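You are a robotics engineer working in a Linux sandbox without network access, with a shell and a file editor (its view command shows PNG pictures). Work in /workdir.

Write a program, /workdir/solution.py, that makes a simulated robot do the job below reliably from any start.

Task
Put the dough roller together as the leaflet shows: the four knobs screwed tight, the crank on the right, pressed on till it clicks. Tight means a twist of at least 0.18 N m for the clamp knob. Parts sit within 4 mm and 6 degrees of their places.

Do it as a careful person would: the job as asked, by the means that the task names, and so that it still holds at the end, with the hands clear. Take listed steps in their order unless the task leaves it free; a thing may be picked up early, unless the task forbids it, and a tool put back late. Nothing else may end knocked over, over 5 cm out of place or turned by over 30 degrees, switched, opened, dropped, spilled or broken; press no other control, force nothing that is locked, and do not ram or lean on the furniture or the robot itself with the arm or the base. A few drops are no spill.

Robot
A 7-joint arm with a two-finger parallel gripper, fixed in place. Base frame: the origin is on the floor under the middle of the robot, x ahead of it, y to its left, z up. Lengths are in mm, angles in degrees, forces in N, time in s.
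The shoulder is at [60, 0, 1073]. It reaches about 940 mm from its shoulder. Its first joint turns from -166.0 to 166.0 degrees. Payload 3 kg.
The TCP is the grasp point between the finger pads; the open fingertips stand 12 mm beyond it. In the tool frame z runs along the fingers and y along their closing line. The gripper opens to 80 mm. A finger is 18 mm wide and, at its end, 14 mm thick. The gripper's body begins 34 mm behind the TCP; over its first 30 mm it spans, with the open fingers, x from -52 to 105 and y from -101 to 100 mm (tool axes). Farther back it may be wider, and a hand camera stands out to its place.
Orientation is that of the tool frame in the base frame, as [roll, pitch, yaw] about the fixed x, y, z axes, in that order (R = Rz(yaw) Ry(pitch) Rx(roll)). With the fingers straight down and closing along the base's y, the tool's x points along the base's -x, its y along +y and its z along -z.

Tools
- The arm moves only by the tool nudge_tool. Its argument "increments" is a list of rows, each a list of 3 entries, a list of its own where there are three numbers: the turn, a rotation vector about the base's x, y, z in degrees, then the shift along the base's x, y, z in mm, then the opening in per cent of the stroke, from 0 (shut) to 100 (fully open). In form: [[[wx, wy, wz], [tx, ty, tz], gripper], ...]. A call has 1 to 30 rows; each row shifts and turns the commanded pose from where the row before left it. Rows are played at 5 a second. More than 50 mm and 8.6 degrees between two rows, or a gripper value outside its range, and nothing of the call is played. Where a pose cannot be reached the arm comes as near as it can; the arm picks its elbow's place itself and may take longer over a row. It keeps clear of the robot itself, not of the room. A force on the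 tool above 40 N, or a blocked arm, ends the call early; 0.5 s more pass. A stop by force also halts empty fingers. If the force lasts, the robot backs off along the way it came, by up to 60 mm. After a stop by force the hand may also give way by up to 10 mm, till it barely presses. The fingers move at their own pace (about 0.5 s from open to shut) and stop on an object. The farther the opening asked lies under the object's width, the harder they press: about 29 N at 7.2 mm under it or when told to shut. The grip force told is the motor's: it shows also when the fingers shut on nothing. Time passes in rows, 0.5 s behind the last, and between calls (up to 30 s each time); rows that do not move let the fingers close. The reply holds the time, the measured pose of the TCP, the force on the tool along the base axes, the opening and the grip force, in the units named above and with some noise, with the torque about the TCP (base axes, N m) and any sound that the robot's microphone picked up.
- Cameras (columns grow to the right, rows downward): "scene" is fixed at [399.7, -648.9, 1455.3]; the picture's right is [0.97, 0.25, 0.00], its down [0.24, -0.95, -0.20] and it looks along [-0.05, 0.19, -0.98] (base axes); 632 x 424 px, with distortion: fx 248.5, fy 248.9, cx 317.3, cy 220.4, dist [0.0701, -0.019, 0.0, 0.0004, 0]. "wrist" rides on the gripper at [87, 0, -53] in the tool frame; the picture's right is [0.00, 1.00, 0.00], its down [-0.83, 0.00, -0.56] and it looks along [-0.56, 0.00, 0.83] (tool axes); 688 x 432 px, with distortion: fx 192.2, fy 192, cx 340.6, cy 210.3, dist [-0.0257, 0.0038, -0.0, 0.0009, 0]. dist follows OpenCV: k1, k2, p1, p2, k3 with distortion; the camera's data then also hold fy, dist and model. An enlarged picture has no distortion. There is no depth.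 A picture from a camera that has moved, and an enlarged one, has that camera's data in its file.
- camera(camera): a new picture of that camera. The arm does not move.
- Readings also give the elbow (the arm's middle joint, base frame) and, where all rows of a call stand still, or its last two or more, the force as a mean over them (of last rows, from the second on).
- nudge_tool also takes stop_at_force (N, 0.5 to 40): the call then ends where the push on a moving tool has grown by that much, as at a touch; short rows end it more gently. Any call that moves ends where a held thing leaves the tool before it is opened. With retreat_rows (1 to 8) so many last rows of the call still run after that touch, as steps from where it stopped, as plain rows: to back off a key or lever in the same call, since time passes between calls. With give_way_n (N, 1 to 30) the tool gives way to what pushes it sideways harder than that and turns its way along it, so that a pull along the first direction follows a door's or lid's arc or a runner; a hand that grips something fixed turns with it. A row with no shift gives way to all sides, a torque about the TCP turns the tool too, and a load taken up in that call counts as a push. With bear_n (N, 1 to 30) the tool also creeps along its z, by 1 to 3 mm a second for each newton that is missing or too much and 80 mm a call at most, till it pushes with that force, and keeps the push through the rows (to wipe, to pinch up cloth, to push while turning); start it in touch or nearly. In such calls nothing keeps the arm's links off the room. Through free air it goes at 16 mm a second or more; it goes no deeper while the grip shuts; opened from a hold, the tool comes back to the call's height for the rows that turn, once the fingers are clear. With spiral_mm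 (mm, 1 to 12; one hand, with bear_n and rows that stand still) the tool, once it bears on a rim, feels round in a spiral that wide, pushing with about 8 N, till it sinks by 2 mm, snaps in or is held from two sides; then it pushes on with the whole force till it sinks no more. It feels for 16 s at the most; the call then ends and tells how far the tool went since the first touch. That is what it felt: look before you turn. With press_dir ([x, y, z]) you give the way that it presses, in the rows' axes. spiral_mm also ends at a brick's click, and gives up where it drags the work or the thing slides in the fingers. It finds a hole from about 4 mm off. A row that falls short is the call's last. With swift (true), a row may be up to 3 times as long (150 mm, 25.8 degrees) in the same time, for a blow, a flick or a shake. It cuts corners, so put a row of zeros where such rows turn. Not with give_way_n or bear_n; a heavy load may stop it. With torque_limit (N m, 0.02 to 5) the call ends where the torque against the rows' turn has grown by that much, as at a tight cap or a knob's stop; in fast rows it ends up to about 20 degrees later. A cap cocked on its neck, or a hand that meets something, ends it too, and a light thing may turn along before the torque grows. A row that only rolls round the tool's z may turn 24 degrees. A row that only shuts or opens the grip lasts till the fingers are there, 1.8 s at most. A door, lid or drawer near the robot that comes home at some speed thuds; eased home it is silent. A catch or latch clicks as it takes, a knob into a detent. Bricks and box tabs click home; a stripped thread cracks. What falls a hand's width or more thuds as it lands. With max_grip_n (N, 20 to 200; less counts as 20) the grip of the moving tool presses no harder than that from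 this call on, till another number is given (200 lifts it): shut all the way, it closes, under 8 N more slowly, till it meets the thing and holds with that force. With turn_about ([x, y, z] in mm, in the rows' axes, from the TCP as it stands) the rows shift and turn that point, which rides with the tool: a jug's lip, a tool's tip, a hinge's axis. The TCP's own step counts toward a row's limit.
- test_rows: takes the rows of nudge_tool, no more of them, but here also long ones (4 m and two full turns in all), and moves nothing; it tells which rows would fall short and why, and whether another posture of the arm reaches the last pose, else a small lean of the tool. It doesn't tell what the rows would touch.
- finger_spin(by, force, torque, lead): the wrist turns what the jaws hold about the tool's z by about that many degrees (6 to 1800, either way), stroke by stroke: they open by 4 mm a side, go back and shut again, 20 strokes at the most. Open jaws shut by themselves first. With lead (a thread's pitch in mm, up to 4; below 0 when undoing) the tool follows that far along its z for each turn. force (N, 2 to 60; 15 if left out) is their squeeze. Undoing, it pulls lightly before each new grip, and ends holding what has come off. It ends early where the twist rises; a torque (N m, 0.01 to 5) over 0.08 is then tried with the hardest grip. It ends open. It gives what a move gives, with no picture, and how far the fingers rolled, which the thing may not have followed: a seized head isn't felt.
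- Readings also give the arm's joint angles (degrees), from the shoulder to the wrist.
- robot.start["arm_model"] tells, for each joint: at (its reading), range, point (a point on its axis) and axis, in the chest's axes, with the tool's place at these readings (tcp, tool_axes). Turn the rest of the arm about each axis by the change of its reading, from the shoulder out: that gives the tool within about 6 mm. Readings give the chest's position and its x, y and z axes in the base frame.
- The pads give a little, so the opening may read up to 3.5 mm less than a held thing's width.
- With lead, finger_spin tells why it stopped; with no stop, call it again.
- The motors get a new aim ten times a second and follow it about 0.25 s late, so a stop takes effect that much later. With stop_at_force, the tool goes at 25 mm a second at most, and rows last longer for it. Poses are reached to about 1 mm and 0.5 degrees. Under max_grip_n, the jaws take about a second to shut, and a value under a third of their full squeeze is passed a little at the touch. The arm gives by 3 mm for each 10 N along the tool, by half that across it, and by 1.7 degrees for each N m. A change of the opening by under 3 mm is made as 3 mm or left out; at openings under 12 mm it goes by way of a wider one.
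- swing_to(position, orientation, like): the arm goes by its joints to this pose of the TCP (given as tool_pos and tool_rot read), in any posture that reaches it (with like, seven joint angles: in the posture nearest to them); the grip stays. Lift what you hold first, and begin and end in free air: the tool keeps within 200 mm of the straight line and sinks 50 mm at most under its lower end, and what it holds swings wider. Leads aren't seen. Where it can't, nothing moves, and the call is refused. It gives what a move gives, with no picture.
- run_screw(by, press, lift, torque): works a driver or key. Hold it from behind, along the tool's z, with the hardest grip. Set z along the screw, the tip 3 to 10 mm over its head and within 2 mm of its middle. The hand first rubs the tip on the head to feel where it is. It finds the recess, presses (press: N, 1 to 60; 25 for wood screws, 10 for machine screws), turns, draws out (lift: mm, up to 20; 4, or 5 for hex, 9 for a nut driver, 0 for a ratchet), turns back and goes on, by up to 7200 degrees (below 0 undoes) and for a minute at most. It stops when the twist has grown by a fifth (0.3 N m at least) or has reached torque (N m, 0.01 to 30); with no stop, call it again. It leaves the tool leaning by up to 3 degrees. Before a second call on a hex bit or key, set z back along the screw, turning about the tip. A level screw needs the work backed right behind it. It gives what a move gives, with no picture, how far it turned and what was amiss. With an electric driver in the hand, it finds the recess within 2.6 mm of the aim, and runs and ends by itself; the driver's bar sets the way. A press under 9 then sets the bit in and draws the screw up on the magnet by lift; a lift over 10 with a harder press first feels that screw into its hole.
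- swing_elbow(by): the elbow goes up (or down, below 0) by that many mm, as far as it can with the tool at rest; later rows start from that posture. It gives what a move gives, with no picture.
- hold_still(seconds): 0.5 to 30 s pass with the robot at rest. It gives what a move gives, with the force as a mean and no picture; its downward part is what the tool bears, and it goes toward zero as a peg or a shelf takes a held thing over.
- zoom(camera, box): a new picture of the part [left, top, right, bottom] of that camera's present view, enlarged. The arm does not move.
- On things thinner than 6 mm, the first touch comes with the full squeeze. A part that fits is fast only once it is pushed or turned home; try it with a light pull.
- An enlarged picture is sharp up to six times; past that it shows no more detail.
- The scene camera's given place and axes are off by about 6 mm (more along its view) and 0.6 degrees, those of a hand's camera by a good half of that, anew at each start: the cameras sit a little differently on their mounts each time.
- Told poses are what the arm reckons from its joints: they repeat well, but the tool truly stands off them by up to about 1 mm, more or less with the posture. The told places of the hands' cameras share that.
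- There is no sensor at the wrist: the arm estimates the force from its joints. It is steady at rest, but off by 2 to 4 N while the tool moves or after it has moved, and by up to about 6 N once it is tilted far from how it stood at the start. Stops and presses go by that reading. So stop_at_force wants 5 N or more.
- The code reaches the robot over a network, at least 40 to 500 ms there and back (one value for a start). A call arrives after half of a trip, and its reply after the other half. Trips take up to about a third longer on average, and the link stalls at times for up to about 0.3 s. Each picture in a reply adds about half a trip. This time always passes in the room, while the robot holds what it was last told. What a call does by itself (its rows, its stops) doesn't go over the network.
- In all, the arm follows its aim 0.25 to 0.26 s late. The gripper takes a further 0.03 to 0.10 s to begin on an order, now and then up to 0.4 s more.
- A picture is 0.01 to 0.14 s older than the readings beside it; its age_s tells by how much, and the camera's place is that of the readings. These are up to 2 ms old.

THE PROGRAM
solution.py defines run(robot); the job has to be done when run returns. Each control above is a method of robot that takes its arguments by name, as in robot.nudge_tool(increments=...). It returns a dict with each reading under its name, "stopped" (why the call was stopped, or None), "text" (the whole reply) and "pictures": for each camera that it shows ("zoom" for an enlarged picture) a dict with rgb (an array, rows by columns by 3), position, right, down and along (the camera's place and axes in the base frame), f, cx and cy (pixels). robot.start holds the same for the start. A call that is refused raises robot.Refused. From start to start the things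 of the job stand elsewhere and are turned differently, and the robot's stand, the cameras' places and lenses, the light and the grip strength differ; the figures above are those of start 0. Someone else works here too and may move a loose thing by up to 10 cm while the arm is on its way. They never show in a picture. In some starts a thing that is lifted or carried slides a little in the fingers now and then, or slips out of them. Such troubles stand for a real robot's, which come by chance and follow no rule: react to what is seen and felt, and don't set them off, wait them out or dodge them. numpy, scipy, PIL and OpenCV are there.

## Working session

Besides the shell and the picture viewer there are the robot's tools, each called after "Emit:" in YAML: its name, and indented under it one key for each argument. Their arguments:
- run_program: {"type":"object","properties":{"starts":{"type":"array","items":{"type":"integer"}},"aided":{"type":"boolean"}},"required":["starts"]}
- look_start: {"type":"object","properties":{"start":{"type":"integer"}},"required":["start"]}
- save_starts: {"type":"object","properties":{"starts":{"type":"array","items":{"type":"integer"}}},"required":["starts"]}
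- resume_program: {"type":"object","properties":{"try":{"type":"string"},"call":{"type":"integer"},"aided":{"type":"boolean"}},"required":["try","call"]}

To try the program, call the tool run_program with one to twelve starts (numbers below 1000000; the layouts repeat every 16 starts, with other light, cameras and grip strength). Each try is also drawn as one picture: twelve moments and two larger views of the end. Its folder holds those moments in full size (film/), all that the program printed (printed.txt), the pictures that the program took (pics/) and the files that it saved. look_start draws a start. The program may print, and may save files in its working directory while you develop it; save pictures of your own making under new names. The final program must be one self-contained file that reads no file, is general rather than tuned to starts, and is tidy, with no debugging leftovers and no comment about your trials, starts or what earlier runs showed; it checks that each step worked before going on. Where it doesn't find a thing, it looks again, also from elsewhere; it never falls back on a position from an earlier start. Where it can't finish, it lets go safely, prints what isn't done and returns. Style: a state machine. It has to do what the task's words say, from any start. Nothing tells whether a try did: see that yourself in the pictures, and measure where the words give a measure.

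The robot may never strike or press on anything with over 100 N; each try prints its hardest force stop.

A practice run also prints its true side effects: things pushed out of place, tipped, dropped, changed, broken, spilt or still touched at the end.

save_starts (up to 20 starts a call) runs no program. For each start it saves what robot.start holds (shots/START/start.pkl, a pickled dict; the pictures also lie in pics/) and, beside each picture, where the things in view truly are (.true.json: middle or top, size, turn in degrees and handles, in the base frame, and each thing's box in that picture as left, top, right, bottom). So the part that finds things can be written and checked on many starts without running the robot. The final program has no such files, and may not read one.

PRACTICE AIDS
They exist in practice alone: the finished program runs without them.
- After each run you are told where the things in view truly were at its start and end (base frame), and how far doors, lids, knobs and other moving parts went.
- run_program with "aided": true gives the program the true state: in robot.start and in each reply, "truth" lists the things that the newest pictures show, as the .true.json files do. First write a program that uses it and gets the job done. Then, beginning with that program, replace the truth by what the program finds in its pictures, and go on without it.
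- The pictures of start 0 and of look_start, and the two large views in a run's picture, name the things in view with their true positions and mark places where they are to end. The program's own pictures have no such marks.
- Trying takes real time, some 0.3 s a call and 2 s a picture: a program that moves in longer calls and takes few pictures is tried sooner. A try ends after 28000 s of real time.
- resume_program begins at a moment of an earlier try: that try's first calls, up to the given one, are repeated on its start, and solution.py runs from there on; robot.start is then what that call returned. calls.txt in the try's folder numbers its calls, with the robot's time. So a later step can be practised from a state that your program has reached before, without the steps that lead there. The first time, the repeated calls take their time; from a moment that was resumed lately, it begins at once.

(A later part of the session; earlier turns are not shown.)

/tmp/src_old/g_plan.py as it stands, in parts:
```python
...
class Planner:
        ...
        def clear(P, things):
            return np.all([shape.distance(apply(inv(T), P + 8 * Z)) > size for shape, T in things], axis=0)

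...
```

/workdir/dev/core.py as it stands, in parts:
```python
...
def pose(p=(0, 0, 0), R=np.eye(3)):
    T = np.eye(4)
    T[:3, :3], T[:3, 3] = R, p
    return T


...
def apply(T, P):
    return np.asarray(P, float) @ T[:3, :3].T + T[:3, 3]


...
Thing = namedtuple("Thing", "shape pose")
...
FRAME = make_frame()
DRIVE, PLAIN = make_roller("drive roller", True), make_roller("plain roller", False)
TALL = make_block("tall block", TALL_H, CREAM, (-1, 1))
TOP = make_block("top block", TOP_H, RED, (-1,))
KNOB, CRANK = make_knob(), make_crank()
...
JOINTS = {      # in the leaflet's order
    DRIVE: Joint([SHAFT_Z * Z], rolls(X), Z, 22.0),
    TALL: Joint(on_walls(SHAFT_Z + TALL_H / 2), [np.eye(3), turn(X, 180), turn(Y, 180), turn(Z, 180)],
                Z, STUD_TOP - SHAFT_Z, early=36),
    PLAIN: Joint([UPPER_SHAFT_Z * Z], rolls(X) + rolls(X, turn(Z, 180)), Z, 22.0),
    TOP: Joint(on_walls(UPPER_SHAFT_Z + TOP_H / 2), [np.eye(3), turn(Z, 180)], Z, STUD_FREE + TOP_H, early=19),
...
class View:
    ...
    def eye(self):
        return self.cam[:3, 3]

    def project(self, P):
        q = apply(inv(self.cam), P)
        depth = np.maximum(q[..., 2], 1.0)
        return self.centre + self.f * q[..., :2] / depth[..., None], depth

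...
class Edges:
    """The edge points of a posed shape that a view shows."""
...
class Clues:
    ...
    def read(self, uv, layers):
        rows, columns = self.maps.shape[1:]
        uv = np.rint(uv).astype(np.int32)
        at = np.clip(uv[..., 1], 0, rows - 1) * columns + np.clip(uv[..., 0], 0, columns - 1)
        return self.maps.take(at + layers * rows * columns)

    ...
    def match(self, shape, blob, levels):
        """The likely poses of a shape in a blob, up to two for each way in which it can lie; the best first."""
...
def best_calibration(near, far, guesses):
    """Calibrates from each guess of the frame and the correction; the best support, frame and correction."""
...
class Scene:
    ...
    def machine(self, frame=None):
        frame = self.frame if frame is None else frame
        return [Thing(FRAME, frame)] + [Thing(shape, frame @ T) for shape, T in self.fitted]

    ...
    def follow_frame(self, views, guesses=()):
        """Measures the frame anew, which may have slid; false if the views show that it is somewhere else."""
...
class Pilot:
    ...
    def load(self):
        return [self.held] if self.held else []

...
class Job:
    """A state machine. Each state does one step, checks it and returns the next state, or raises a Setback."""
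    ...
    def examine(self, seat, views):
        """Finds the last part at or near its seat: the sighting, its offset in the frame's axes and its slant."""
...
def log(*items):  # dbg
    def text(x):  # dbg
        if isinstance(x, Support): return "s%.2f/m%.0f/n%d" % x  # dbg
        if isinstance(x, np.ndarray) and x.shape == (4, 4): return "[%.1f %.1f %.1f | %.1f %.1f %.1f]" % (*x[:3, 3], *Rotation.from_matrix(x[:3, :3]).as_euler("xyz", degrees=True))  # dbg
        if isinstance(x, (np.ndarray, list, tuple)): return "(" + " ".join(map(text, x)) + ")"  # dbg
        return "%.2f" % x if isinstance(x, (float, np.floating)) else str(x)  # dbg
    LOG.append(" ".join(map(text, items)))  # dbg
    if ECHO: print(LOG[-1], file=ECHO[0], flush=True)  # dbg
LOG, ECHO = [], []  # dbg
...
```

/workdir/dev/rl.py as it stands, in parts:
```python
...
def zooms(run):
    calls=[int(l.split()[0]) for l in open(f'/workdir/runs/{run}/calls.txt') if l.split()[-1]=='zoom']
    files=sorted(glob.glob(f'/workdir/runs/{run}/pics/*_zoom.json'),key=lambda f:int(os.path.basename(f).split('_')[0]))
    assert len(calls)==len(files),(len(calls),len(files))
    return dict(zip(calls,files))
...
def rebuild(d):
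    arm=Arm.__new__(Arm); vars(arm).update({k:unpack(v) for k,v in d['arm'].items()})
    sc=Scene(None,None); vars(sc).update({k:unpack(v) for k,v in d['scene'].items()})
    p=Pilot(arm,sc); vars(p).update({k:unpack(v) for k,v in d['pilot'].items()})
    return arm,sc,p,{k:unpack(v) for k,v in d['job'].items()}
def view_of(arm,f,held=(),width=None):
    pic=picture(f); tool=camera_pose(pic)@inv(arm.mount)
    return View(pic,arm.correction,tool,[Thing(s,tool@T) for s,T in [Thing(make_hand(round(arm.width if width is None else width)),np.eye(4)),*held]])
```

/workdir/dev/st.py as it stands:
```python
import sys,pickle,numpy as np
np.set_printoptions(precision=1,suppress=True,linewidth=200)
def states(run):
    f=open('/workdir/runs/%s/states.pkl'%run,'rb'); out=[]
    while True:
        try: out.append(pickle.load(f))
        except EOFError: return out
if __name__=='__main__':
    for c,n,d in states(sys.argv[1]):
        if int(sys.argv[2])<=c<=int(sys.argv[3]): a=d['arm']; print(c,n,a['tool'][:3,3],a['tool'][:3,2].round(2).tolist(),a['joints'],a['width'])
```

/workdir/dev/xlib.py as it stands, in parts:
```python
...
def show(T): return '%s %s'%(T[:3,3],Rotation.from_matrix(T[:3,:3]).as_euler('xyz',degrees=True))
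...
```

Emit:
run_program:
  starts: [56,57,58,59,60,61,62,63]

```text
start 56: the program ran to its end; ended at 2085 s after 865 calls; force stops 0; side effects: none; picture: runs/049_start56/film.png
truly, at the start (base frame, mm): roller frame middle [127.0, 584.0, 812.0], turned 164.0 degrees; drive roller middle [-100.0, 590.0, 768.0], turned -12.0 degrees; plain roller middle [-180.0, 599.0, 768.0], turned -12.0 degrees; tall bearing block middle [485.0, 716.0, 769.0], turned -155.0 degrees; top bearing block middle [377.0, 496.0, 758.0], turned -166.0 degrees; tall bearing block middle [372.0, 676.0, 769.0], turned -65.0 degrees; top bearing block middle [412.0, 581.0, 758.0], turned 63.0 degrees; clamp knob middle [481.0, 505.0, 758.0], turned -2.0 degrees; clamp knob middle [535.0, 504.0, 758.0], turned -2.0 degrees; clamp knob middle [490.0, 607.0, 758.0], turned 81.0 degrees; clamp knob middle [537.0, 562.0, 758.0], turned -2.0 degrees; crank middle [550.0, 675.0, 755.0], turned -100.0 degrees; roller cradle middle [-140.0, 600.0, 747.0], turned -12.0 degrees
truly, at the end (base frame, mm): roller frame middle [115.0, 570.0, 812.0], turned 174.0 degrees; drive roller middle [105.0, 571.0, 815.0], turned 84.0 degrees; plain roller middle [113.0, 570.0, 857.0], turned -96.0 degrees; tall bearing block middle [202.0, 561.0, 836.0], turned -6.0 degrees; top bearing block middle [27.0, 579.0, 867.0], turned 174.0 degrees; tall bearing block middle [27.0, 580.0, 836.0], turned -6.0 degrees; top bearing block middle [202.0, 560.0, 867.0], turned -7.0 degrees; clamp knob middle [205.0, 587.0, 887.0], turned 13.0 degrees; clamp knob middle [30.0, 606.0, 887.0], turned -37.0 degrees; clamp knob middle [24.0, 552.0, 887.0], turned 26.0 degrees; clamp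 knob middle [199.0, 534.0, 887.0], turned -167.0 degrees; crank middle [550.0, 675.0, 755.0], turned -100.0 degrees; leaflet middle [222.0, 993.0, 873.0], turned -1.0 degrees; roller cradle middle [-140.0, 600.0, 747.0], turned -12.0 degrees
Setback: the top block has slipped out of the fingers
Setback: the knob sits badly
Setback: the knob doesn't come free
Setback: the knob doesn't come free
Setback: the knob doesn't come free
Setback: the knob doesn't come free
Setback: the knob doesn't come free
Setback: the knob doesn't come free
Setback: the knob doesn't come free
Setback: the knob doesn't come free
Setback: the knob doesn't come free
Setback: the knob doesn't come free
Setback: the knob doesn't come free
Setback: the knob doesn't come free
Setback: the knob doesn't come free
Setback: the knob doesn't come free
Setback: the knob doesn't come free
Setback: the knob doesn't come free
Not done: fitting 1 x knob, fitting 1 x crank.

start 57: the program ran to its end; ended at 1515 s after 570 calls; force stops 0; side effects: none; picture: runs/049_start57/film.png
truly, at the start (base frame, mm): roller frame middle [348.0, -435.0, 812.0], turned 19.0 degrees; drive roller middle [591.0, -337.0, 768.0], turned -130.0 degrees; plain roller middle [635.0, -270.0, 768.0], turned -130.0 degrees; tall bearing block middle [271.0, -667.0, 769.0], turned -133.0 degrees; top bearing block middle [183.0, -586.0, 758.0], turned -133.0 degrees; tall bearing block middle [195.0, -711.0, 769.0], turned -138.0 degrees; top bearing block middle [291.0, -762.0, 756.0], turned 92.0 degrees; clamp knob middle [124.0, -611.0, 758.0], turned -138.0 degrees; clamp knob middle [48.0, -679.0, 758.0], turned -133.0 degrees; clamp knob middle [128.0, -679.0, 758.0], turned -133.0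 degrees; clamp knob middle [99.0, -718.0, 758.0], turned -171.0 degrees; crank middle [163.0, -779.0, 784.0], turned -43.0 degrees; parts board middle [172.0, -685.0, 751.0], turned -133.0 degrees
truly, at the end (base frame, mm): roller frame middle [347.0, -435.0, 812.0], turned 19.0 degrees; drive roller middle [354.0, -432.0, 815.0], turned -71.0 degrees; plain roller middle [347.0, -435.0, 857.0], turned 109.0 degrees; tall bearing block middle [431.0, -407.0, 836.0], turned -161.0 degrees; top bearing block middle [263.0, -463.0, 867.0], turned -162.0 degrees; tall bearing block middle [264.0, -463.0, 836.0], turned -161.0 degrees; top bearing block middle [430.0, -407.0, 867.0], turned 19.0 degrees; clamp knob middle [255.0, -437.0, 887.0], turned 84.0 degrees; clamp knob middle [272.0, -489.0, 887.0], turned 108.0 degrees; clamp knob middle [439.0, -432.0, 887.0], turned 38.0 degrees; clamp knob middle [422.0, -381.0, 887.0], turned 22.0 degrees; crank middle [474.0, -380.0, 790.0], turned 109.0 degrees; leaflet middle [638.0, -752.0, 873.0], turned -129.0 degrees; parts board middle [172.0, -685.0, 751.0], turned -133.0 degrees; roller cradle middle [617.0, -308.0, 747.0], turned -130.0 degrees
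truly, parts that move: kitchen light switch slides from 0 (shut) to 4 (open) mm: -0 at the start, -0 to -0 on the way, -0 at the end
Setback: the knob has moved
Setback: the knob didn't catch the thread
The dough roller is assembled.

start 58: the program ran to its end; ended at 1615 s after 594 calls; force stops 0; side effects: none; picture: runs/049_start58/film.png
truly, at the start (base frame, mm): roller frame middle [347.0, 467.0, 812.0], turned -50.0 degrees; drive roller middle [177.0, 647.0, 768.0], turned -54.0 degrees; plain roller middle [123.0, 706.0, 768.0], turned -54.0 degrees; tall bearing block middle [567.0, 317.0, 769.0], turned -22.0 degrees; top bearing block middle [445.0, 262.0, 758.0], turned -45.0 degrees; tall bearing block middle [609.0, 390.0, 761.0], turned 56.0 degrees; top bearing block middle [464.0, 228.0, 758.0], turned 142.0 degrees; clamp knob middle [481.0, 170.0, 758.0], turned -49.0 degrees; clamp knob middle [534.0, 124.0, 758.0], turned -45.0 degrees; clamp knob middle [588.0, 245.0, 758.0], turned 126.0 degrees; clamp knob middle [661.0, 181.0, 750.0], turned -45.0 degrees; crank middle [638.0, 235.0, 784.0], turned 45.0 degrees; roller cradle middle [154.0, 680.0, 747.0], turned -54.0 degrees
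truly, at the end (base frame, mm): roller frame middle [346.0, 465.0, 812.0], turned -51.0 degrees; drive roller middle [351.0, 459.0, 815.0], turned -141.0 degrees; plain roller middle [345.0, 465.0, 857.0], turned -141.0 degrees; tall bearing block middle [290.0, 533.0, 836.0], turned -51.0 degrees; top bearing block middle [290.0, 534.0, 867.0], turned -51.0 degrees; tall bearing block middle [401.0, 397.0, 836.0], turned 129.0 degrees; top bearing block middle [401.0, 397.0, 867.0], turned -51.0 degrees; clamp knob middle [422.0, 414.0, 887.0], turned 120.0 degrees; clamp knob middle [381.0, 380.0, 887.0], turned -117.0 degrees; clamp knob middle [269.0, 516.0, 887.0], turned -147.0 degrees; clamp knob middle [311.0, 551.0, 887.0], turned 5.0 degrees; crank middle [432.0, 358.0, 788.0], turned -141.0 degrees; leaflet middle [600.0, 746.0, 873.0], turned -35.0 degrees; roller cradle middle [154.0, 680.0, 747.0], turned -54.0 degrees
Setback: the tall block has slipped out of the fingers
Setback: the top block isn't home
The dough roller is assembled.

start 59: the program ran to its end; ended at 1787 s after 634 calls; force stops 0; side effects: none; picture: runs/049_start59/film.png
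truly, at the start (base frame, mm): roller frame middle [242.0, 550.0, 812.0], turned 19.0 degrees; drive roller middle [101.0, 817.0, 768.0], turned -29.0 degrees; plain roller middle [27.0, 847.0, 768.0], turned -29.0 degrees; tall bearing block middle [477.0, 515.0, 769.0], turned -9.0 degrees; top bearing block middle [375.0, 403.0, 758.0], turned -45.0 degrees; tall bearing block middle [499.0, 449.0, 769.0], turned -45.0 degrees; top bearing block middle [448.0, 383.0, 758.0], turned 83.0 degrees; clamp knob middle [425.0, 303.0, 758.0], turned -45.0 degrees; clamp knob middle [483.0, 288.0, 758.0], turned 127.0 degrees; clamp knob middle [524.0, 404.0, 758.0], turned -19.0 degrees; clamp knob middle [594.0, 328.0, 750.0], turned -145.0 degrees; crank middle [613.0, 411.0, 759.0], turned 130.0 degrees
truly, at the end (base frame, mm): roller frame middle [242.0, 550.0, 812.0], turned 20.0 degrees; drive roller middle [249.0, 553.0, 815.0], turned 110.0 degrees; plain roller middle [242.0, 551.0, 857.0], turned -70.0 degrees; tall bearing block middle [325.0, 580.0, 836.0], turned 19.0 degrees; top bearing block middle [159.0, 521.0, 867.0], turned 20.0 degrees; tall bearing block middle [159.0, 521.0, 836.0], turned -160.0 degrees; top bearing block middle [325.0, 580.0, 867.0], turned -161.0 degrees; clamp knob middle [150.0, 546.0, 887.0], turned -86.0 degrees; clamp knob middle [334.0, 554.0, 887.0], turned 102.0 degrees; clamp knob middle [168.0, 495.0, 887.0], turned 133.0 degrees; clamp knob middle [316.0, 605.0, 887.0], turned -66.0 degrees; crank middle [372.0, 596.0, 788.0], turned -71.0 degrees; leaflet middle [573.0, 827.0, 873.0], turned -51.0 degrees; roller cradle middle [67.0, 837.0, 747.0], turned -29.0 degrees
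Setback: the tall block isn't home
Setback: the fingers didn't close on the top block
Setback: the knob didn't catch the thread
Setback: the knob didn't catch the thread
Setback: the knob didn't catch the thread
The dough roller is assembled.

start 60: the program ran to its end; ended at 1360 s after 532 calls; force stops 0; side effects: none; picture: runs/049_start60/film.png
truly, at the start (base frame, mm): roller frame middle [383.0, 530.0, 812.0], turned -34.0 degrees; drive roller middle [231.0, 684.0, 768.0], turned -41.0 degrees; plain roller middle [165.0, 730.0, 768.0], turned -41.0 degrees; tall bearing block middle [684.0, 457.0, 761.0], turned 41.0 degrees; top bearing block middle [493.0, 282.0, 758.0], turned -38.0 degrees; tall bearing block middle [675.0, 364.0, 769.0], turned -100.0 degrees; top bearing block middle [602.0, 430.0, 758.0], turned -66.0 degrees; clamp knob middle [583.0, 263.0, 758.0], turned -35.0 degrees; clamp knob middle [651.0, 175.0, 750.0], turned -7.0 degrees; clamp knob middle [576.0, 326.0, 758.0], turned 83.0 degrees; clamp knob middle [650.0, 252.0, 758.0], turned 43.0 degrees; crank middle [745.0, 281.0, 756.0], turned -117.0 degrees; roller cradle middle [201.0, 711.0, 747.0], turned -41.0 degrees; parts board middle [615.0, 318.0, 751.0], turned -45.0 degrees
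truly, at the end (base frame, mm): roller frame middle [383.0, 530.0, 812.0], turned -34.0 degrees; drive roller middle [389.0, 526.0, 815.0], turned 56.0 degrees; plain roller middle [383.0, 530.0, 857.0], turned 55.0 degrees; tall bearing block middle [455.0, 480.0, 836.0], turned 145.0 degrees; top bearing block middle [311.0, 580.0, 867.0], turned 146.0 degrees; tall bearing block middle [310.0, 580.0, 836.0], turned 145.0 degrees; top bearing block middle [456.0, 480.0, 867.0], turned -34.0 degrees; clamp knob middle [325.0, 602.0, 887.0], turned 176.0 degrees; clamp knob middle [440.0, 458.0, 887.0], turned -46.0 degrees; clamp knob middle [471.0, 502.0, 887.0], turned 171.0 degrees; clamp knob middle [295.0, 557.0, 887.0], turned -105.0 degrees; crank middle [496.0, 452.0, 788.0], turned -125.0 degrees; leaflet middle [574.0, 888.0, 873.0], turned -44.0 degrees; roller cradle middle [202.0, 711.0, 747.0], turned -41.0 degrees
Setback: the top block isn't home
The dough roller is assembled.

start 61: the program ran to its end; ended at 1457 s after 528 calls; force stops 0; side effects: none; picture: runs/049_start61/film.png
truly, at the start (base frame, mm): roller frame middle [22.0, 550.0, 812.0], turned 19.0 degrees; drive roller middle [-218.0, 567.0, 768.0], turned 10.0 degrees; plain roller middle [-295.0, 544.0, 768.0], turned 10.0 degrees; tall bearing block middle [333.0, 589.0, 769.0], turned -116.0 degrees; top bearing block middle [280.0, 500.0, 758.0], turned 0.0 degrees; tall bearing block middle [368.0, 677.0, 769.0], turned 140.0 degrees; top bearing block middle [331.0, 448.0, 758.0], turned 7.0 degrees; clamp knob middle [412.0, 461.0, 758.0], turned 70.0 degrees; clamp knob middle [474.0, 454.0, 751.0], turned 132.0 degrees; clamp knob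 middle [335.0, 518.0, 758.0], turned -79.0 degrees; clamp knob middle [455.0, 530.0, 758.0], turned 110.0 degrees; crank middle [461.0, 603.0, 755.0], turned -76.0 degrees; parts board middle [360.0, 560.0, 751.0], turned 0.0 degrees
truly, at the end (base frame, mm): roller frame middle [23.0, 549.0, 812.0], turned 19.0 degrees; drive roller middle [30.0, 551.0, 815.0], turned 109.0 degrees; plain roller middle [24.0, 548.0, 857.0], turned -71.0 degrees; tall bearing block middle [-61.0, 520.0, 836.0], turned 19.0 degrees; top bearing block middle [106.0, 576.0, 867.0], turned 18.0 degrees; tall bearing block middle [106.0, 577.0, 836.0], turned 19.0 degrees; top bearing block middle [-60.0, 520.0, 867.0], turned 19.0 degrees; clamp knob middle [-52.0, 495.0, 887.0], turned -28.0 degrees; clamp knob middle [98.0, 602.0, 887.0], turned -168.0 degrees; clamp knob middle [-69.0, 546.0, 887.0], turned -131.0 degrees; clamp knob middle [115.0, 551.0, 887.0], turned 110.0 degrees; crank middle [152.0, 596.0, 788.0], turned 109.0 degrees; leaflet middle [107.0, 929.0, 873.0], turned -3.0 degrees; roller cradle middle [-257.0, 561.0, 747.0], turned 10.0 degrees
truly, parts that move: kitchen light switch slides from 0 (shut) to 4 (open) mm: -0 at the start, -0 to -0 on the way, -0 at the end
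The dough roller is assembled.

start 62: the program ran to its end; ended at 1560 s after 591 calls; force stops 0; side effects: none; picture: runs/049_start62/film.png
truly, at the start (base frame, mm): roller frame middle [292.0, 405.0, 812.0], turned -44.0 degrees; drive roller middle [161.0, 588.0, 768.0], turned -64.0 degrees; plain roller middle [118.0, 656.0, 768.0], turned -64.0 degrees; tall bearing block middle [530.0, 276.0, 769.0], turned -45.0 degrees; top bearing block middle [637.0, 303.0, 750.0], turned 71.0 degrees; tall bearing block middle [569.0, 237.0, 769.0], turned -45.0 degrees; top bearing block middle [435.0, 199.0, 758.0], turned 126.0 degrees; clamp knob middle [496.0, 91.0, 758.0], turned -45.0 degrees; clamp knob middle [534.0, 53.0, 758.0], turned -45.0 degrees; clamp knob middle [537.0, 132.0, 758.0], turned -45.0 degrees; clamp knob middle [608.0, 69.0, 750.0], turned 65.0 degrees; crank middle [614.0, 150.0, 759.0], turned -76.0 degrees; roller cradle middle [144.0, 625.0, 747.0], turned -64.0 degrees
truly, at the end (base frame, mm): roller frame middle [291.0, 403.0, 812.0], turned -44.0 degrees; drive roller middle [297.0, 398.0, 815.0], turned -134.0 degrees; plain roller middle [291.0, 403.0, 857.0], turned -134.0 degrees; tall bearing block middle [228.0, 465.0, 836.0], turned 136.0 degrees; top bearing block middle [228.0, 465.0, 867.0], turned 136.0 degrees; tall bearing block middle [354.0, 342.0, 836.0], turned -44.0 degrees; top bearing block middle [354.0, 342.0, 867.0], turned -44.0 degrees; clamp knob middle [247.0, 484.0, 887.0], turned -88.0 degrees; clamp knob middle [210.0, 446.0, 887.0], turned 42.0 degrees; clamp knob middle [373.0, 361.0, 887.0], turned -144.0 degrees; clamp knob middle [335.0, 322.0, 887.0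], turned 25.0 degrees; crank middle [385.0, 302.0, 788.0], turned -134.0 degrees; leaflet middle [631.0, 630.0, 873.0], turned -44.0 degrees; roller cradle middle [145.0, 624.0, 747.0], turned -64.0 degrees
Setback: the fingers didn't close on the top block
Setback: the top block isn't home
Setback: the crank has slipped out of the fingers
The dough roller is assembled.

start 63: the program ran to its end; ended at 1628 s after 530 calls; force stops 0; side effects: none; picture: runs/049_start63/film.png
truly, at the start (base frame, mm): roller frame middle [362.0, 421.0, 812.0], turned -28.0 degrees; drive roller middle [202.0, 636.0, 768.0], turned -44.0 degrees; plain roller middle [138.0, 684.0, 768.0], turned -44.0 degrees; tall bearing block middle [592.0, 335.0, 769.0], turned -70.0 degrees; top bearing block middle [498.0, 265.0, 758.0], turned -124.0 degrees; tall bearing block middle [704.0, 307.0, 748.0], turned -126.0 degrees; top bearing block middle [520.0, 187.0, 758.0], turned -45.0 degrees; clamp knob middle [531.0, 127.0, 758.0], turned -45.0 degrees; clamp knob middle [569.0, 88.0, 758.0], turned -45.0 degrees; clamp knob middle [572.0, 168.0, 758.0], turned -45.0 degrees; clamp knob middle [626.0, 145.0, 758.0], turned 12.0 degrees; crank middle [747.0, 205.0, 752.0], turned 88.0 degrees; roller cradle middle [173.0, 664.0, 747.0], turned -44.0 degrees
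truly, at the end (base frame, mm): roller frame middle [361.0, 420.0, 812.0], turned -28.0 degrees; drive roller middle [368.0, 417.0, 815.0], turned 62.0 degrees; plain roller middle [362.0, 420.0, 857.0], turned 62.0 degrees; tall bearing block middle [284.0, 462.0, 836.0], turned 152.0 degrees; top bearing block middle [439.0, 379.0, 867.0], turned -28.0 degrees; tall bearing block middle [439.0, 379.0, 836.0], turned 152.0 degrees; top bearing block middle [284.0, 462.0, 867.0], turned 152.0 degrees; clamp knob middle [297.0, 485.0, 887.0], turned 81.0 degrees; clamp knob middle [426.0, 355.0, 887.0], turned -101.0 degrees; clamp knob middle [271.0, 438.0, 887.0], turned -144.0 degrees; clamp knob middle [452.0, 402.0, 887.0], turned -81.0 degrees; crank middle [483.0, 355.0, 788.0], turned -119.0 degrees; leaflet middle [621.0, 721.0, 873.0], turned -34.0 degrees; roller cradle middle [173.0, 664.0, 747.0], turned -44.0 degrees
truly, parts that move: kitchen light switch slides from 0 (shut) to 4 (open) mm: -0 at the start, -0 to -0 on the way, -0 at the end
The dough roller is assembled.
```

```bash
cd /workdir; ls runs/049_start56 runs/049_start56/film; ls runs/049_start56/pics | wc -l; cat runs/049_start56/printed.txt | head -5; grep -n "finger_spin" runs/049_start56/calls.txt | tail -22; cmp solution.py dev/final_v4.py && echo same
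```

```text
runs/049_start56:
calls.txt
film
film.png
pics
printed.txt
solution.py

runs/049_start56/film:
00_0s.png
01_41s.png
02_118s.png
03_165s.png
04_257s.png
05_357s.png
06_545s.png
07_932s.png
08_1172s.png
09_1396s.png
10_1778s.png
11_2085s.png
310
Setback: the top block has slipped out of the fingers
Setback: the knob sits badly
Setback: the knob doesn't come free
Setback: the knob doesn't come free
Setback: the knob doesn't come free
397:397 659.6 s finger_spin
399:399 728.2 s finger_spin
401:401 740.5 s finger_spin
445:445 863.7 s finger_spin
447:447 931.7 s finger_spin
449:449 948.8 s finger_spin
451:451 969.2 s finger_spin
453:453 981.8 s finger_spin
497:497 1104.3 s finger_spin
499:499 1172.4 s finger_spin
501:501 1194.6 s finger_spin
546:546 1316.1 s finger_spin
548:548 1384.2 s finger_spin
550:550 1396.5 s finger_spin
same
```

```bash
cd /workdir/dev; cat m.py; python3 - <<'EOF'
from rl import *
Zs=zooms('049_start56')
print({c:os.path.basename(f) for c,f in Zs.items() if 500<c<600})
EOF
```

```text
import sys,cv2,numpy as np,glob
"""m.py cols width files..."""
cols,w=int(sys.argv[1]),int(sys.argv[2])
ims=[cv2.imread(f) for f in sys.argv[3:]]
ims=[cv2.resize(i,(w,int(w*0.63)),interpolation=cv2.INTER_AREA) for i in ims]
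for i,f in zip(ims,sys.argv[3:]): cv2.putText(i,f.split('/')[-1][:-4],(4,14),0,0.45,(255,255,0),1)
while len(ims)%cols: ims.append(0*ims[0])
cv2.imwrite('/workdir/pics/m.png',np.vstack([np.hstack(ims[i:i+cols]) for i in range(0,len(ims),cols)]))
{506: '559_zoom.json', 509: '562_zoom.json', 513: '566_zoom.json', 517: '570_zoom.json', 522: '575_zoom.json', 529: '582_zoom.json', 533: '587_zoom.json', 536: '590_zoom.json', 555: '611_zoom.json', 558: '614_zoom.json', 561: '617_zoom.json', 564: '620_zoom.json', 568: '624_zoom.json', 580: '636_zoom.json', 583: '639_zoom.json', 587: '644_zoom.json', 599: '656_zoom.json'}
```

```bash
cd /workdir/runs/049_start56/pics; python3 /workdir/dev/m.py 2 800 611_zoom.png 614_zoom.png 617_zoom.png 620_zoom.png
```

```text
(no output)
```

View /workdir/pics/m.png

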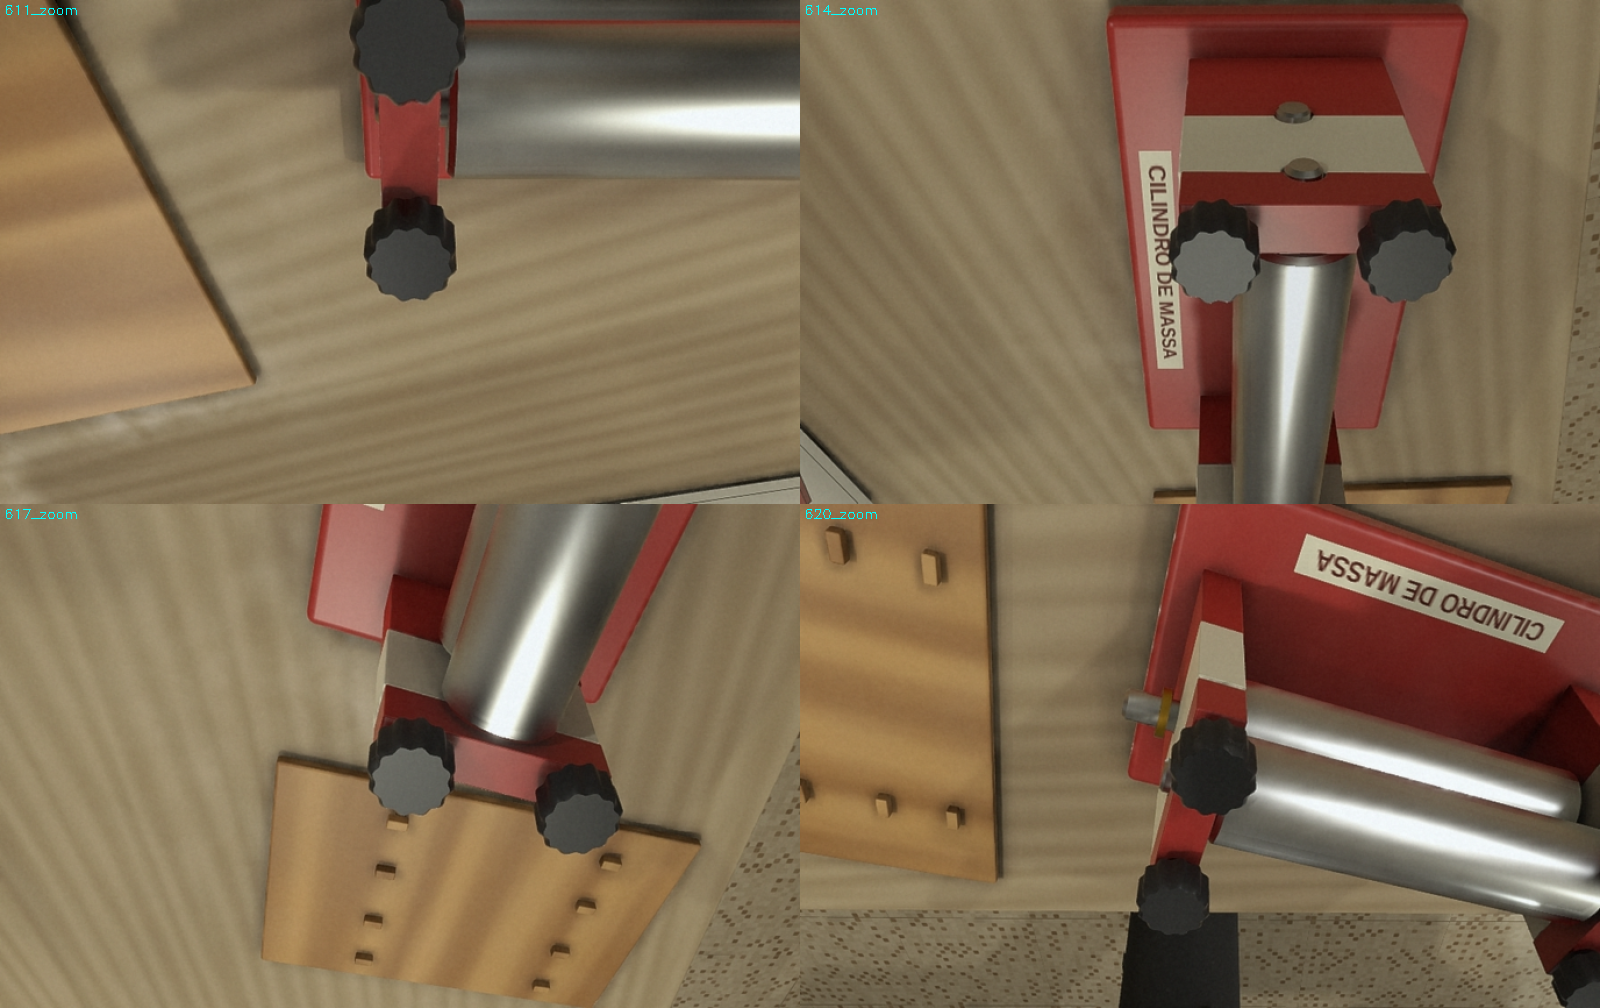

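```bash
cd /workdir/dev; cat > t56.py <<'EOF'
from rl import *
run='049_start56'; Zs=zooms(run); C=sorted(Zs)
arm,sc,p,j=rebuild(states('048_start104')[5][2]); arm.correction=np.eye(4)
print(C[:18])
V=[view_of(arm,Zs[c],width=80) for c in C[4:14]]
far,near=V[:5],V[5:]
s,F,corr=best_calibration(near,far,[(sc.frame,np.eye(4))]); print(s,show(F),show(corr))
pickle.dump((F,corr),open('/tmp/c56.pkl','wb'))
arm.correction=corr; sc.frame=F; sc.loose=[]
sc.fitted=[Thing(s,pose(q)) for s in (DRIVE,TALL,PLAIN,TOP,KNOB) for q in JOINTS[s].seats]
core.ECHO.clear()
for cs in ([506,509],[533],[555,558],[561,564]):
    V=[view_of(arm,Zs[c],width=33) for c in cs]
    ok=sc.follow_frame(V); print(cs,core.LOG[-1],show(sc.frame))
EOF
python3 t56.py
```

```text
[2, 3, 5, 8, 13, 16, 19, 22, 25, 28, 31, 34, 37, 40, 43, 47, 52, 59]
Support(share=np.float64(0.8750562772226409), merit=np.float64(2981.913613720542), views=5) [126.4 584.7 740.3] [ -0.   -0.  164.5] [ 3.9  0.9 -2.7] [ 0.1 -0.2 -0. ]
[506, 509]   frame s0.55/m14/n1 (-4.85 0.65 0.23)  (0.00 0.00 0.55) [121.6 585.3 740.3] [ -0.   -0.  164.7]
[533]   frame s0.93/m132/n1 (4.50 -1.27 0.16)  (0.72 0.93 0.53) [126.1 584.1 740.3] [ -0.   -0.  164.9]
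[555, 558]   frame s0.95/m353/n1 (0.28 0.04 -0.17)  (0.95 0.94 0.65) [126.4 584.1 740.3] [ -0.   -0.  164.7]
[561, 564]   frame s0.88/m323/n2 (-0.31 -0.07 -0.02)  (0.88 0.65 0.87) [126.1 584.  740.3] [ -0.   -0.  164.7]
```

```bash
cd /workdir/dev; cat > t56b.py <<'EOF'
from rl import *
run='049_start56'; Zs=zooms(run); C=sorted(Zs)
arm,sc,p,j=rebuild(states('048_start104')[5][2])
F,arm.correction=pickle.load(open('/tmp/c56.pkl','rb')); sc.loose=[]
job=Job.__new__(Job); job.scene=sc; job.shape=KNOB
V=[view_of(arm,Zs[c],width=33) for c in (555,558)]
seats=sorted(JOINTS[KNOB].seats,key=lambda q:-np.linalg.norm(V[0].project(apply(F,q))[0]-np.array(V[0].rgb.shape[1::-1])/2)); print(seats[-1])
for dx in (0,-1,1,-2,2,-5,5):
    sc.frame=F@pose(dx*X)
    sc.fitted=[Thing(s,pose(q)) for s in (DRIVE,TALL,PLAIN,TOP) for q in JOINTS[s].seats]+[Thing(KNOB,pose(q)) for q in seats]
    ok=sc.follow_frame(V); print(dx,core.LOG[-1],show(sc.frame))
    job.examine(pose(seats[-1]),V); print(core.LOG[-1])
print([ (e.weight.sum()/e.all_weight).round(3) for e in (Edges(v,FRAME,F,sc.machine(F)[1:]) for v in V)])
EOF
python3 t56b.py; sed -n 525,570p ../runs/049_start56/calls.txt | tr '\n' ';'
```

```text
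[-88.  -27.  146.5]
0   frame s0.95/m355/n1 (-0.07 -0.58 0.21)  (0.95 0.93 0.65) [126.4 584.1 740.3] [ -0.   -0.  164.7]
  examined knob s0.89/m113/n2 (-0.16 0.04 0.53) 0.13 
-1   frame s0.94/m354/n1 (-1.02 -0.31 0.21)  (0.94 0.71 0.71) [126.4 584.1 740.3] [ -0.   -0.  164.7]
  examined knob s0.89/m113/n2 (-0.15 0.05 0.53) 0.13 
1   frame s0.94/m382/n1 (0.81 -0.82 0.20)  (0.94 0.94 0.65) [126.3 584.1 740.3] [ -0.   -0.  164.7]
  examined knob s0.89/m113/n2 (-0.24 0.02 0.53) 0.13 
-2   frame s0.94/m344/n1 (-1.98 -0.04 0.21)  (0.94 0.68 0.93) [126.4 584.1 740.3] [ -0.   -0.  164.7]
  examined knob s0.89/m113/n2 (-0.14 0.05 0.53) 0.12 
2   frame s0.94/m388/n1 (1.77 -1.09 0.20)  (0.94 0.77 0.65) [126.3 584.1 740.3] [ -0.   -0.  164.7]
  examined knob s0.89/m113/n2 (-0.25 0.02 0.53) 0.13 
-5   frame s0.93/m334/n1 (-4.71 0.73 0.22)  (0.93 0.66 0.95) [126.6 584.1 740.3] [ -0.   -0.  164.7]
  examined knob s0.89/m113/n2 (0.02 0.06 0.53) 0.13 
5   frame s0.95/m355/n1 (4.75 -1.92 0.21)  (0.65 0.95 0.56) [126.4 584.1 740.3] [ -0.   -0.  164.7]
  examined knob s0.89/m113/n2 (-0.16 0.04 0.53) 0.13 
[np.float64(0.013), np.float64(0.467)]
525 1229.5 s nudge_tool;526 1230.6 s nudge_tool;527 1232.0 s nudge_tool;528 1233.5 s nudge_tool;529 1233.6 s zoom;530 1236.9 s nudge_tool;531 1238.6 s swing_to;532 1239.5 s nudge_tool;533 1239.6 s zoom;534 1240.5 s swing_to;535 1241.9 s nudge_tool;536 1242.0 s zoom;537 1244.2 s nudge_tool;538 1246.0 s nudge_tool;539 1248.3 s nudge_tool;540 1249.3 s nudge_tool;541 1251.6 s nudge_tool;542 1253.5 s nudge_tool;543 1254.5 s nudge_tool;544 1255.6 s nudge_tool;545 1256.6 s nudge_tool;546 1316.1 s finger_spin;547 1317.1 s nudge_tool;548 1384.2 s finger_spin;549 1385.1 s nudge_tool;550 1396.5 s finger_spin;551 1397.6 s nudge_tool;552 1398.7 s nudge_tool;553 1399.8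 s swing_to;554 1400.8 s nudge_tool;555 1400.8 s zoom;556 1404.0 s swing_to;557 1405.0 s nudge_tool;558 1405.0 s zoom;559 1407.1 s swing_to;560 1408.1 s nudge_tool;561 1408.1 s zoom;562 1410.7 s swing_to;563 1411.6 s nudge_tool;564 1411.7 s zoom;565 1442.8 s nudge_tool;566 1448.0 s swing_to;567 1449.0 s nudge_tool;568 1449.0 s zoom;569 1451.1 s nudge_tool;570 1452.5 s nudge_tool;
```

```bash
cd /workdir; python3 - <<'EOF'
import re,glob,collections,numpy as np
R=[]
for f in glob.glob('runs/03[29]*/log.txt')+glob.glob('runs/04[68]*/log.txt'):
    st=''
    for l in open(f):
        if l.startswith('STATE'): st=l.split()[1]
        m=re.match(r'  frame s([\d.]+)/m(-?\d+)/n(\d) \((\S+) (\S+) (\S+)\) (?:err\((\S+) (\S+) \S+\))?',l)
        if m: R.append((st=='check',*[float(x or 'nan') for x in m.groups()]))
R=np.array(R); print(len(R))
mv=np.hypot(R[:,4],R[:,5]); er=np.hypot(R[:,7],R[:,8])
for chk in (0,1):
  for lo,hi in ((-99,1),(1,30),(30,60),(60,100),(100,150),(150,250),(250,500),(500,9999)):
    k=(R[:,2]>=lo)&(R[:,2]<hi)&(R[:,0]==chk)
    if k.any(): print('check' if chk else 'carry',lo,hi,k.sum(),'share %.2f..%.2f'%(R[k,1].min(),np.median(R[k,1])),'move med %.2f max %.2f'%(np.median(mv[k]),mv[k].max()),'turn max %.2f'%np.abs(R[k,6]).max(),'err med %.2f max %.2f'%(np.nanmedian(er[k]),np.nanmax(er[k])))
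EOF
grep -h -B12 "SETBACK.*\(isn't home\|didn't catch\)" runs/03[29]*/log.txt runs/04[68]*/log.txt | grep "examined\|SETBACK\|pressed\|turned\|pulled\|  frame" | cut -c1-170
```

```text
548
carry -99 1 9 share 0.00..0.00 move med 0.38 max 0.70 turn max 0.11 err med 0.54 max 2.02
carry 30 60 2 share 0.55..0.67 move med 0.94 max 1.37 turn max 0.32 err med 0.69 max 0.81
carry 60 100 35 share 0.60..0.75 move med 0.29 max 1.40 turn max 0.22 err med 0.64 max 1.94
carry 100 150 46 share 0.70..0.79 move med 0.32 max 1.13 turn max 0.58 err med 0.63 max 1.63
carry 150 250 52 share 0.72..0.85 move med 0.49 max 3.11 turn max 0.30 err med 0.70 max 2.40
carry 250 500 118 share 0.79..0.90 move med 0.34 max 5.18 turn max 0.24 err med 0.63 max 1.97
carry 500 9999 16 share 0.87..0.91 move med 0.27 max 0.74 turn max 0.12 err med 0.56 max 1.49
check -99 1 4 share 0.00..0.00 move med 0.67 max 0.89 turn max 0.20 err med 0.46 max 0.94
check 1 30 1 share 0.59..0.59 move med 4.97 max 4.97 turn max 0.03 err med 5.05 max 5.05
check 30 60 4 share 0.50..0.77 move med 0.29 max 0.44 turn max 0.30 err med 0.46 max 0.50
check 60 100 7 share 0.52..0.89 move med 1.10 max 3.70 turn max 0.70 err med 0.61 max 2.21
check 100 150 5 share 0.63..0.80 move med 0.37 max 1.12 turn max 0.23 err med 0.61 max 0.86
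check 150 250 31 share 0.55..0.83 move med 0.52 max 1.88 turn max 0.32 err med 0.72 max 3.03
check 250 500 94 share 0.56..0.91 move med 0.41 max 3.31 turn max 0.50 err med 0.72 max 3.81
check 500 9999 124 share 0.80..0.90 move med 0.26 max 0.92 turn max 0.24 err med 0.58 max 1.87
  frame s0.82/m253/n2 (-0.32 0.47 -0.07) err(0.4 0.5 -0.1)
  examined top block s0.95/m366/n2 (-0.02 0.80 15.07) 0.20 err(-0.3 0.3 0.5)
SETBACK the top block isn't home
  frame s0.00/m-0/n0 (-0.28 -0.54 -0.01) err(0.1 -0.0 -0.1)
  examined top block s0.94/m349/n2 (-0.40 0.30 14.67) 0.24 err(0.0 0.2 0.1)
SETBACK the top block isn't home
  frame s0.86/m331/n1 (-0.19 0.10 -0.00) err(-0.0 -0.5 0.0) (0.86 0.53 0.54)
  examined top block s0.95/m356/n2 (0.40 -0.93 14.83) 1.02 err(-0.1 -0.2 0.3)
SETBACK the top block isn't home
  frame s0.90/m287/n1 (-0.02 0.24 -0.01) err(-0.0 -0.6 0.0) (0.90 0.65 0.70)
  pressed 1.05 (0.99 -0.41 4.05) (-2.20 2.70 11.00) None
  turned 1.15 (1.21 -1.67 4.15) (0.30 -0.60 8.20)
  pulled 3.00 (-1.00 0.50 -0.90)
SETBACK the knob didn't catch the thread
  frame s0.83/m226/n2 (0.14 -0.03 0.14) err(0.5 -0.8 0.4) (0.83 0.48 0.51)
  examined top block s0.96/m360/n2 (-0.25 0.83 14.51) 0.06 err(0.7 0.0 0.4)
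SETBACK the top block isn't home
  frame s0.98/m303/n1 (0.14 -0.17 0.00) err(0.8 -0.5 0.4) (0.98 0.85 0.87)
  pressed 0.86 (0.89 0.74 3.86) (0.30 -0.20 7.80) None
  turned 0.86 (1.08 0.32 3.86) (7.70 -0.90 4.30)
  pulled 3.40 (5.10 -1.20 -0.70)
SETBACK the knob didn't catch the thread
  frame s0.91/m262/n1 (0.23 0.07 -0.02) err(0.4 0.3 0.3) (0.91 0.72 0.89)
  examined top block s0.90/m322/n2 (0.51 0.63 15.15) 0.51 err(0.0 0.6 1.0)
SETBACK the top block isn't home
  frame s0.72/m268/n2 (-2.61 2.03 -0.11) err(-3.5 1.5 -4.4) (0.63 0.72 0.47)
  examined top block s0.74/m189/n2 (1.87 -0.00 18.26) 2.19 err(-0.4 -0.3 -0.6)
SETBACK the top block isn't home
  frame s0.52/m99/n2 (3.27 -1.73 0.04) err(-0.3 -0.2 -4.4) (0.48 0.39 0.52)
  examined top block s0.77/m192/n2 (-0.43 1.03 5.28) 1.41 err(-1.0 -0.2 0.4)
SETBACK the top block isn't home
  frame s0.91/m213/n1 (0.51 0.46 -0.12) err(-1.1 -0.2 -4.4) (0.91 0.69 0.60)
  examined knob s0.77/m82/n2 (0.06 0.55 5.08) 0.46 err(-0.8 0.3 0.2)
SETBACK the knob isn't home
  frame s0.82/m250/n2 (0.46 -0.26 0.02) err(-0.6 -0.5 -4.4) (0.82 0.63 0.61)
  examined knob s0.77/m84/n2 (-0.11 0.35 5.04) 0.71 err(-0.6 -0.1 0.2)
SETBACK the knob isn't home
SETBACK the frame isn't where it was
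  frame s0.85/m461/n2 (-2.37 0.55 0.05) err(-3.0 1.0 -4.4) (0.77 0.85 0.66)
  examined knob s0.77/m81/n2 (2.76 -0.02 4.95) 0.20 err(-0.4 0.0 0.1)
SETBACK the knob isn't home
  frame s0.95/m282/n1 (-0.11 0.51 0.09) err(0.6 -0.6 0.1) (0.95 0.71 0.90)
  examined top block s0.94/m338/n2 (0.03 -0.59 14.12) 0.22 err(0.0 0.1 -0.2)
SETBACK the top block isn't home
  frame s0.92/m392/n1 (-0.07 -0.25 0.04) err(0.7 -0.2 0.1) (0.92 0.57 0.55)
  pressed -1.58 (-0.15 0.72 1.42) (-1.20 2.40 4.10) None
  turned -3.08 (0.15 -0.66 -0.08) (-0.50 -0.60 0.80)
  pulled 3.30 (-0.40 -0.60 -0.10)
SETBACK the knob didn't catch the thread
  frame s0.79/m245/n2 (0.10 0.32 -0.06) err(-0.9 0.1 -0.0) (0.79 0.54 0.48)
  examined top block s0.93/m351/n2 (0.19 0.98 14.98) 0.24 err(-0.0 -0.2 0.4)
SETBACK the top block isn't home
  frame s0.88/m362/n1 (0.19 0.19 -0.16) err(-0.2 0.5 -0.0) (0.88 0.57 0.54)
  pressed -0.07 (-0.28 0.23 2.93) (-0.30 4.00 8.60) None
  turned -0.07 (0.19 -0.23 2.93) (-2.50 4.40 5.80)
  pulled 2.80 (-0.60 0.40 -1.40)
SETBACK the knob didn't catch the thread
  frame s0.85/m254/n2 (0.17 0.27 0.00) err(-0.0 0.1 -0.2) (0.85 0.50 0.48)
  examined top block s0.96/m365/n2 (-0.31 0.67 14.85) 0.25 err(-0.2 0.4 0.2)
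SETBACK the top block isn't home
  frame s0.82/m204/n1 (0.38 0.54 0.03) err(0.5 0.3 0.1) (0.82 0.46 0.52)
  pressed 0.61 (0.56 -0.48 3.61) (-0.30 -1.50 7.00) None
  turned 0.71 (-1.51 -0.93 3.71) (-3.90 0.10 6.80)
  pulled 3.40 (-1.10 -0.20 -0.70)
SETBACK the knob didn't catch the thread
```

```bash
cd /workdir; python3 - <<'EOF'
import re,glob,collections,numpy as np
D=collections.defaultdict(list)
for f in glob.glob('runs/03[29]*/log.txt')+glob.glob('runs/04[68]*/log.txt')+glob.glob('runs/02[56]*/log.txt'):
    for l in open(f):
        m=re.match(r'  examined (.*?) s([\d.]+)/m(-?\d+)/n(\d) \((\S+) (\S+) (\S+)\) (\S+)',l)
        if m: D[m[1]].append([float(x) for x in m.groups()[1:]])
np.set_printoptions(precision=2,suppress=True,linewidth=200)
for k,v in D.items():
    v=np.array(v); print(k,len(v),'share',np.sort(v[:,0])[:5],'|x|',np.sort(abs(v[:,3]))[-4:],'|y|',np.sort(abs(v[:,4]))[-3:],'z',np.percentile(v[:,5],[0,50,80]),'slant',np.sort(v[:,6])[-3:])
P=[]
for f in glob.glob('runs/03[29]*/log.txt')+glob.glob('runs/04[68]*/log.txt'):
    t=open(f).read()
    for m in re.finditer(r'  pressed (\S+) \((\S+) (\S+) (\S+)\).*\n  turned (\S+).*\n  pulled (\S+)',t): P.append([float(x) for x in m.groups()])
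P=np.array(P); print(len(P),(P[:,5]>1.3).sum()); print(np.percentile(P[P[:,5]<=1.3],[0,10,50,90,100],axis=0))
EOF
```

```text
drive roller 34 share [0.61 0.74 0.75 0.76 0.76] |x| [1.21 1.37 1.41 1.47] |y| [0.79 0.82 0.89] z [-0.54  0.13  0.34] slant [0.76 1.05 1.86]
tall block 69 share [0.64 0.74 0.76 0.81 0.82] |x| [0.69 0.73 0.74 0.95] |y| [1.31 1.39 1.47] z [-0.57  0.58  0.79] slant [0.65 0.86 1.75]
plain roller 34 share [0.71 0.72 0.73 0.73 0.74] |x| [1.13 1.8  1.89 1.99] |y| [1.02 1.39 1.92] z [-0.89  0.13  0.39] slant [1.05 1.54 1.74]
top block 87 share [0.37 0.74 0.75 0.77 0.8 ] |x| [1.02 1.09 1.43 1.87] |y| [1.07 1.18 1.72] z [-0.8   0.77 14.24] slant [1.83 2.19 2.42]
knob 91 share [0.7  0.71 0.74 0.74 0.74] |x| [0.8  0.86 2.45 2.76] |y| [0.62 0.75 0.87] z [-0.21  0.51  0.85] slant [0.81 0.82 0.93]
crank 25 share [0.71 0.72 0.72 0.72 0.73] |x| [1.03 1.12 1.14 1.15] |y| [0.61 0.62 1.13] z [-1.18 -0.23  0.02] slant [0.73 0.76 0.86]
99 5
[[-1.2  -0.88 -0.91  0.   -1.45  0.  ]
 [-0.86 -0.42 -0.59  2.1  -1.04  0.  ]
 [-0.54  0.05  0.01  2.46 -0.76  0.  ]
 [-0.11  0.61  0.51  2.86 -0.29  0.1 ]
 [ 0.64  1.1   0.74  3.27  0.57  0.1 ]]
```

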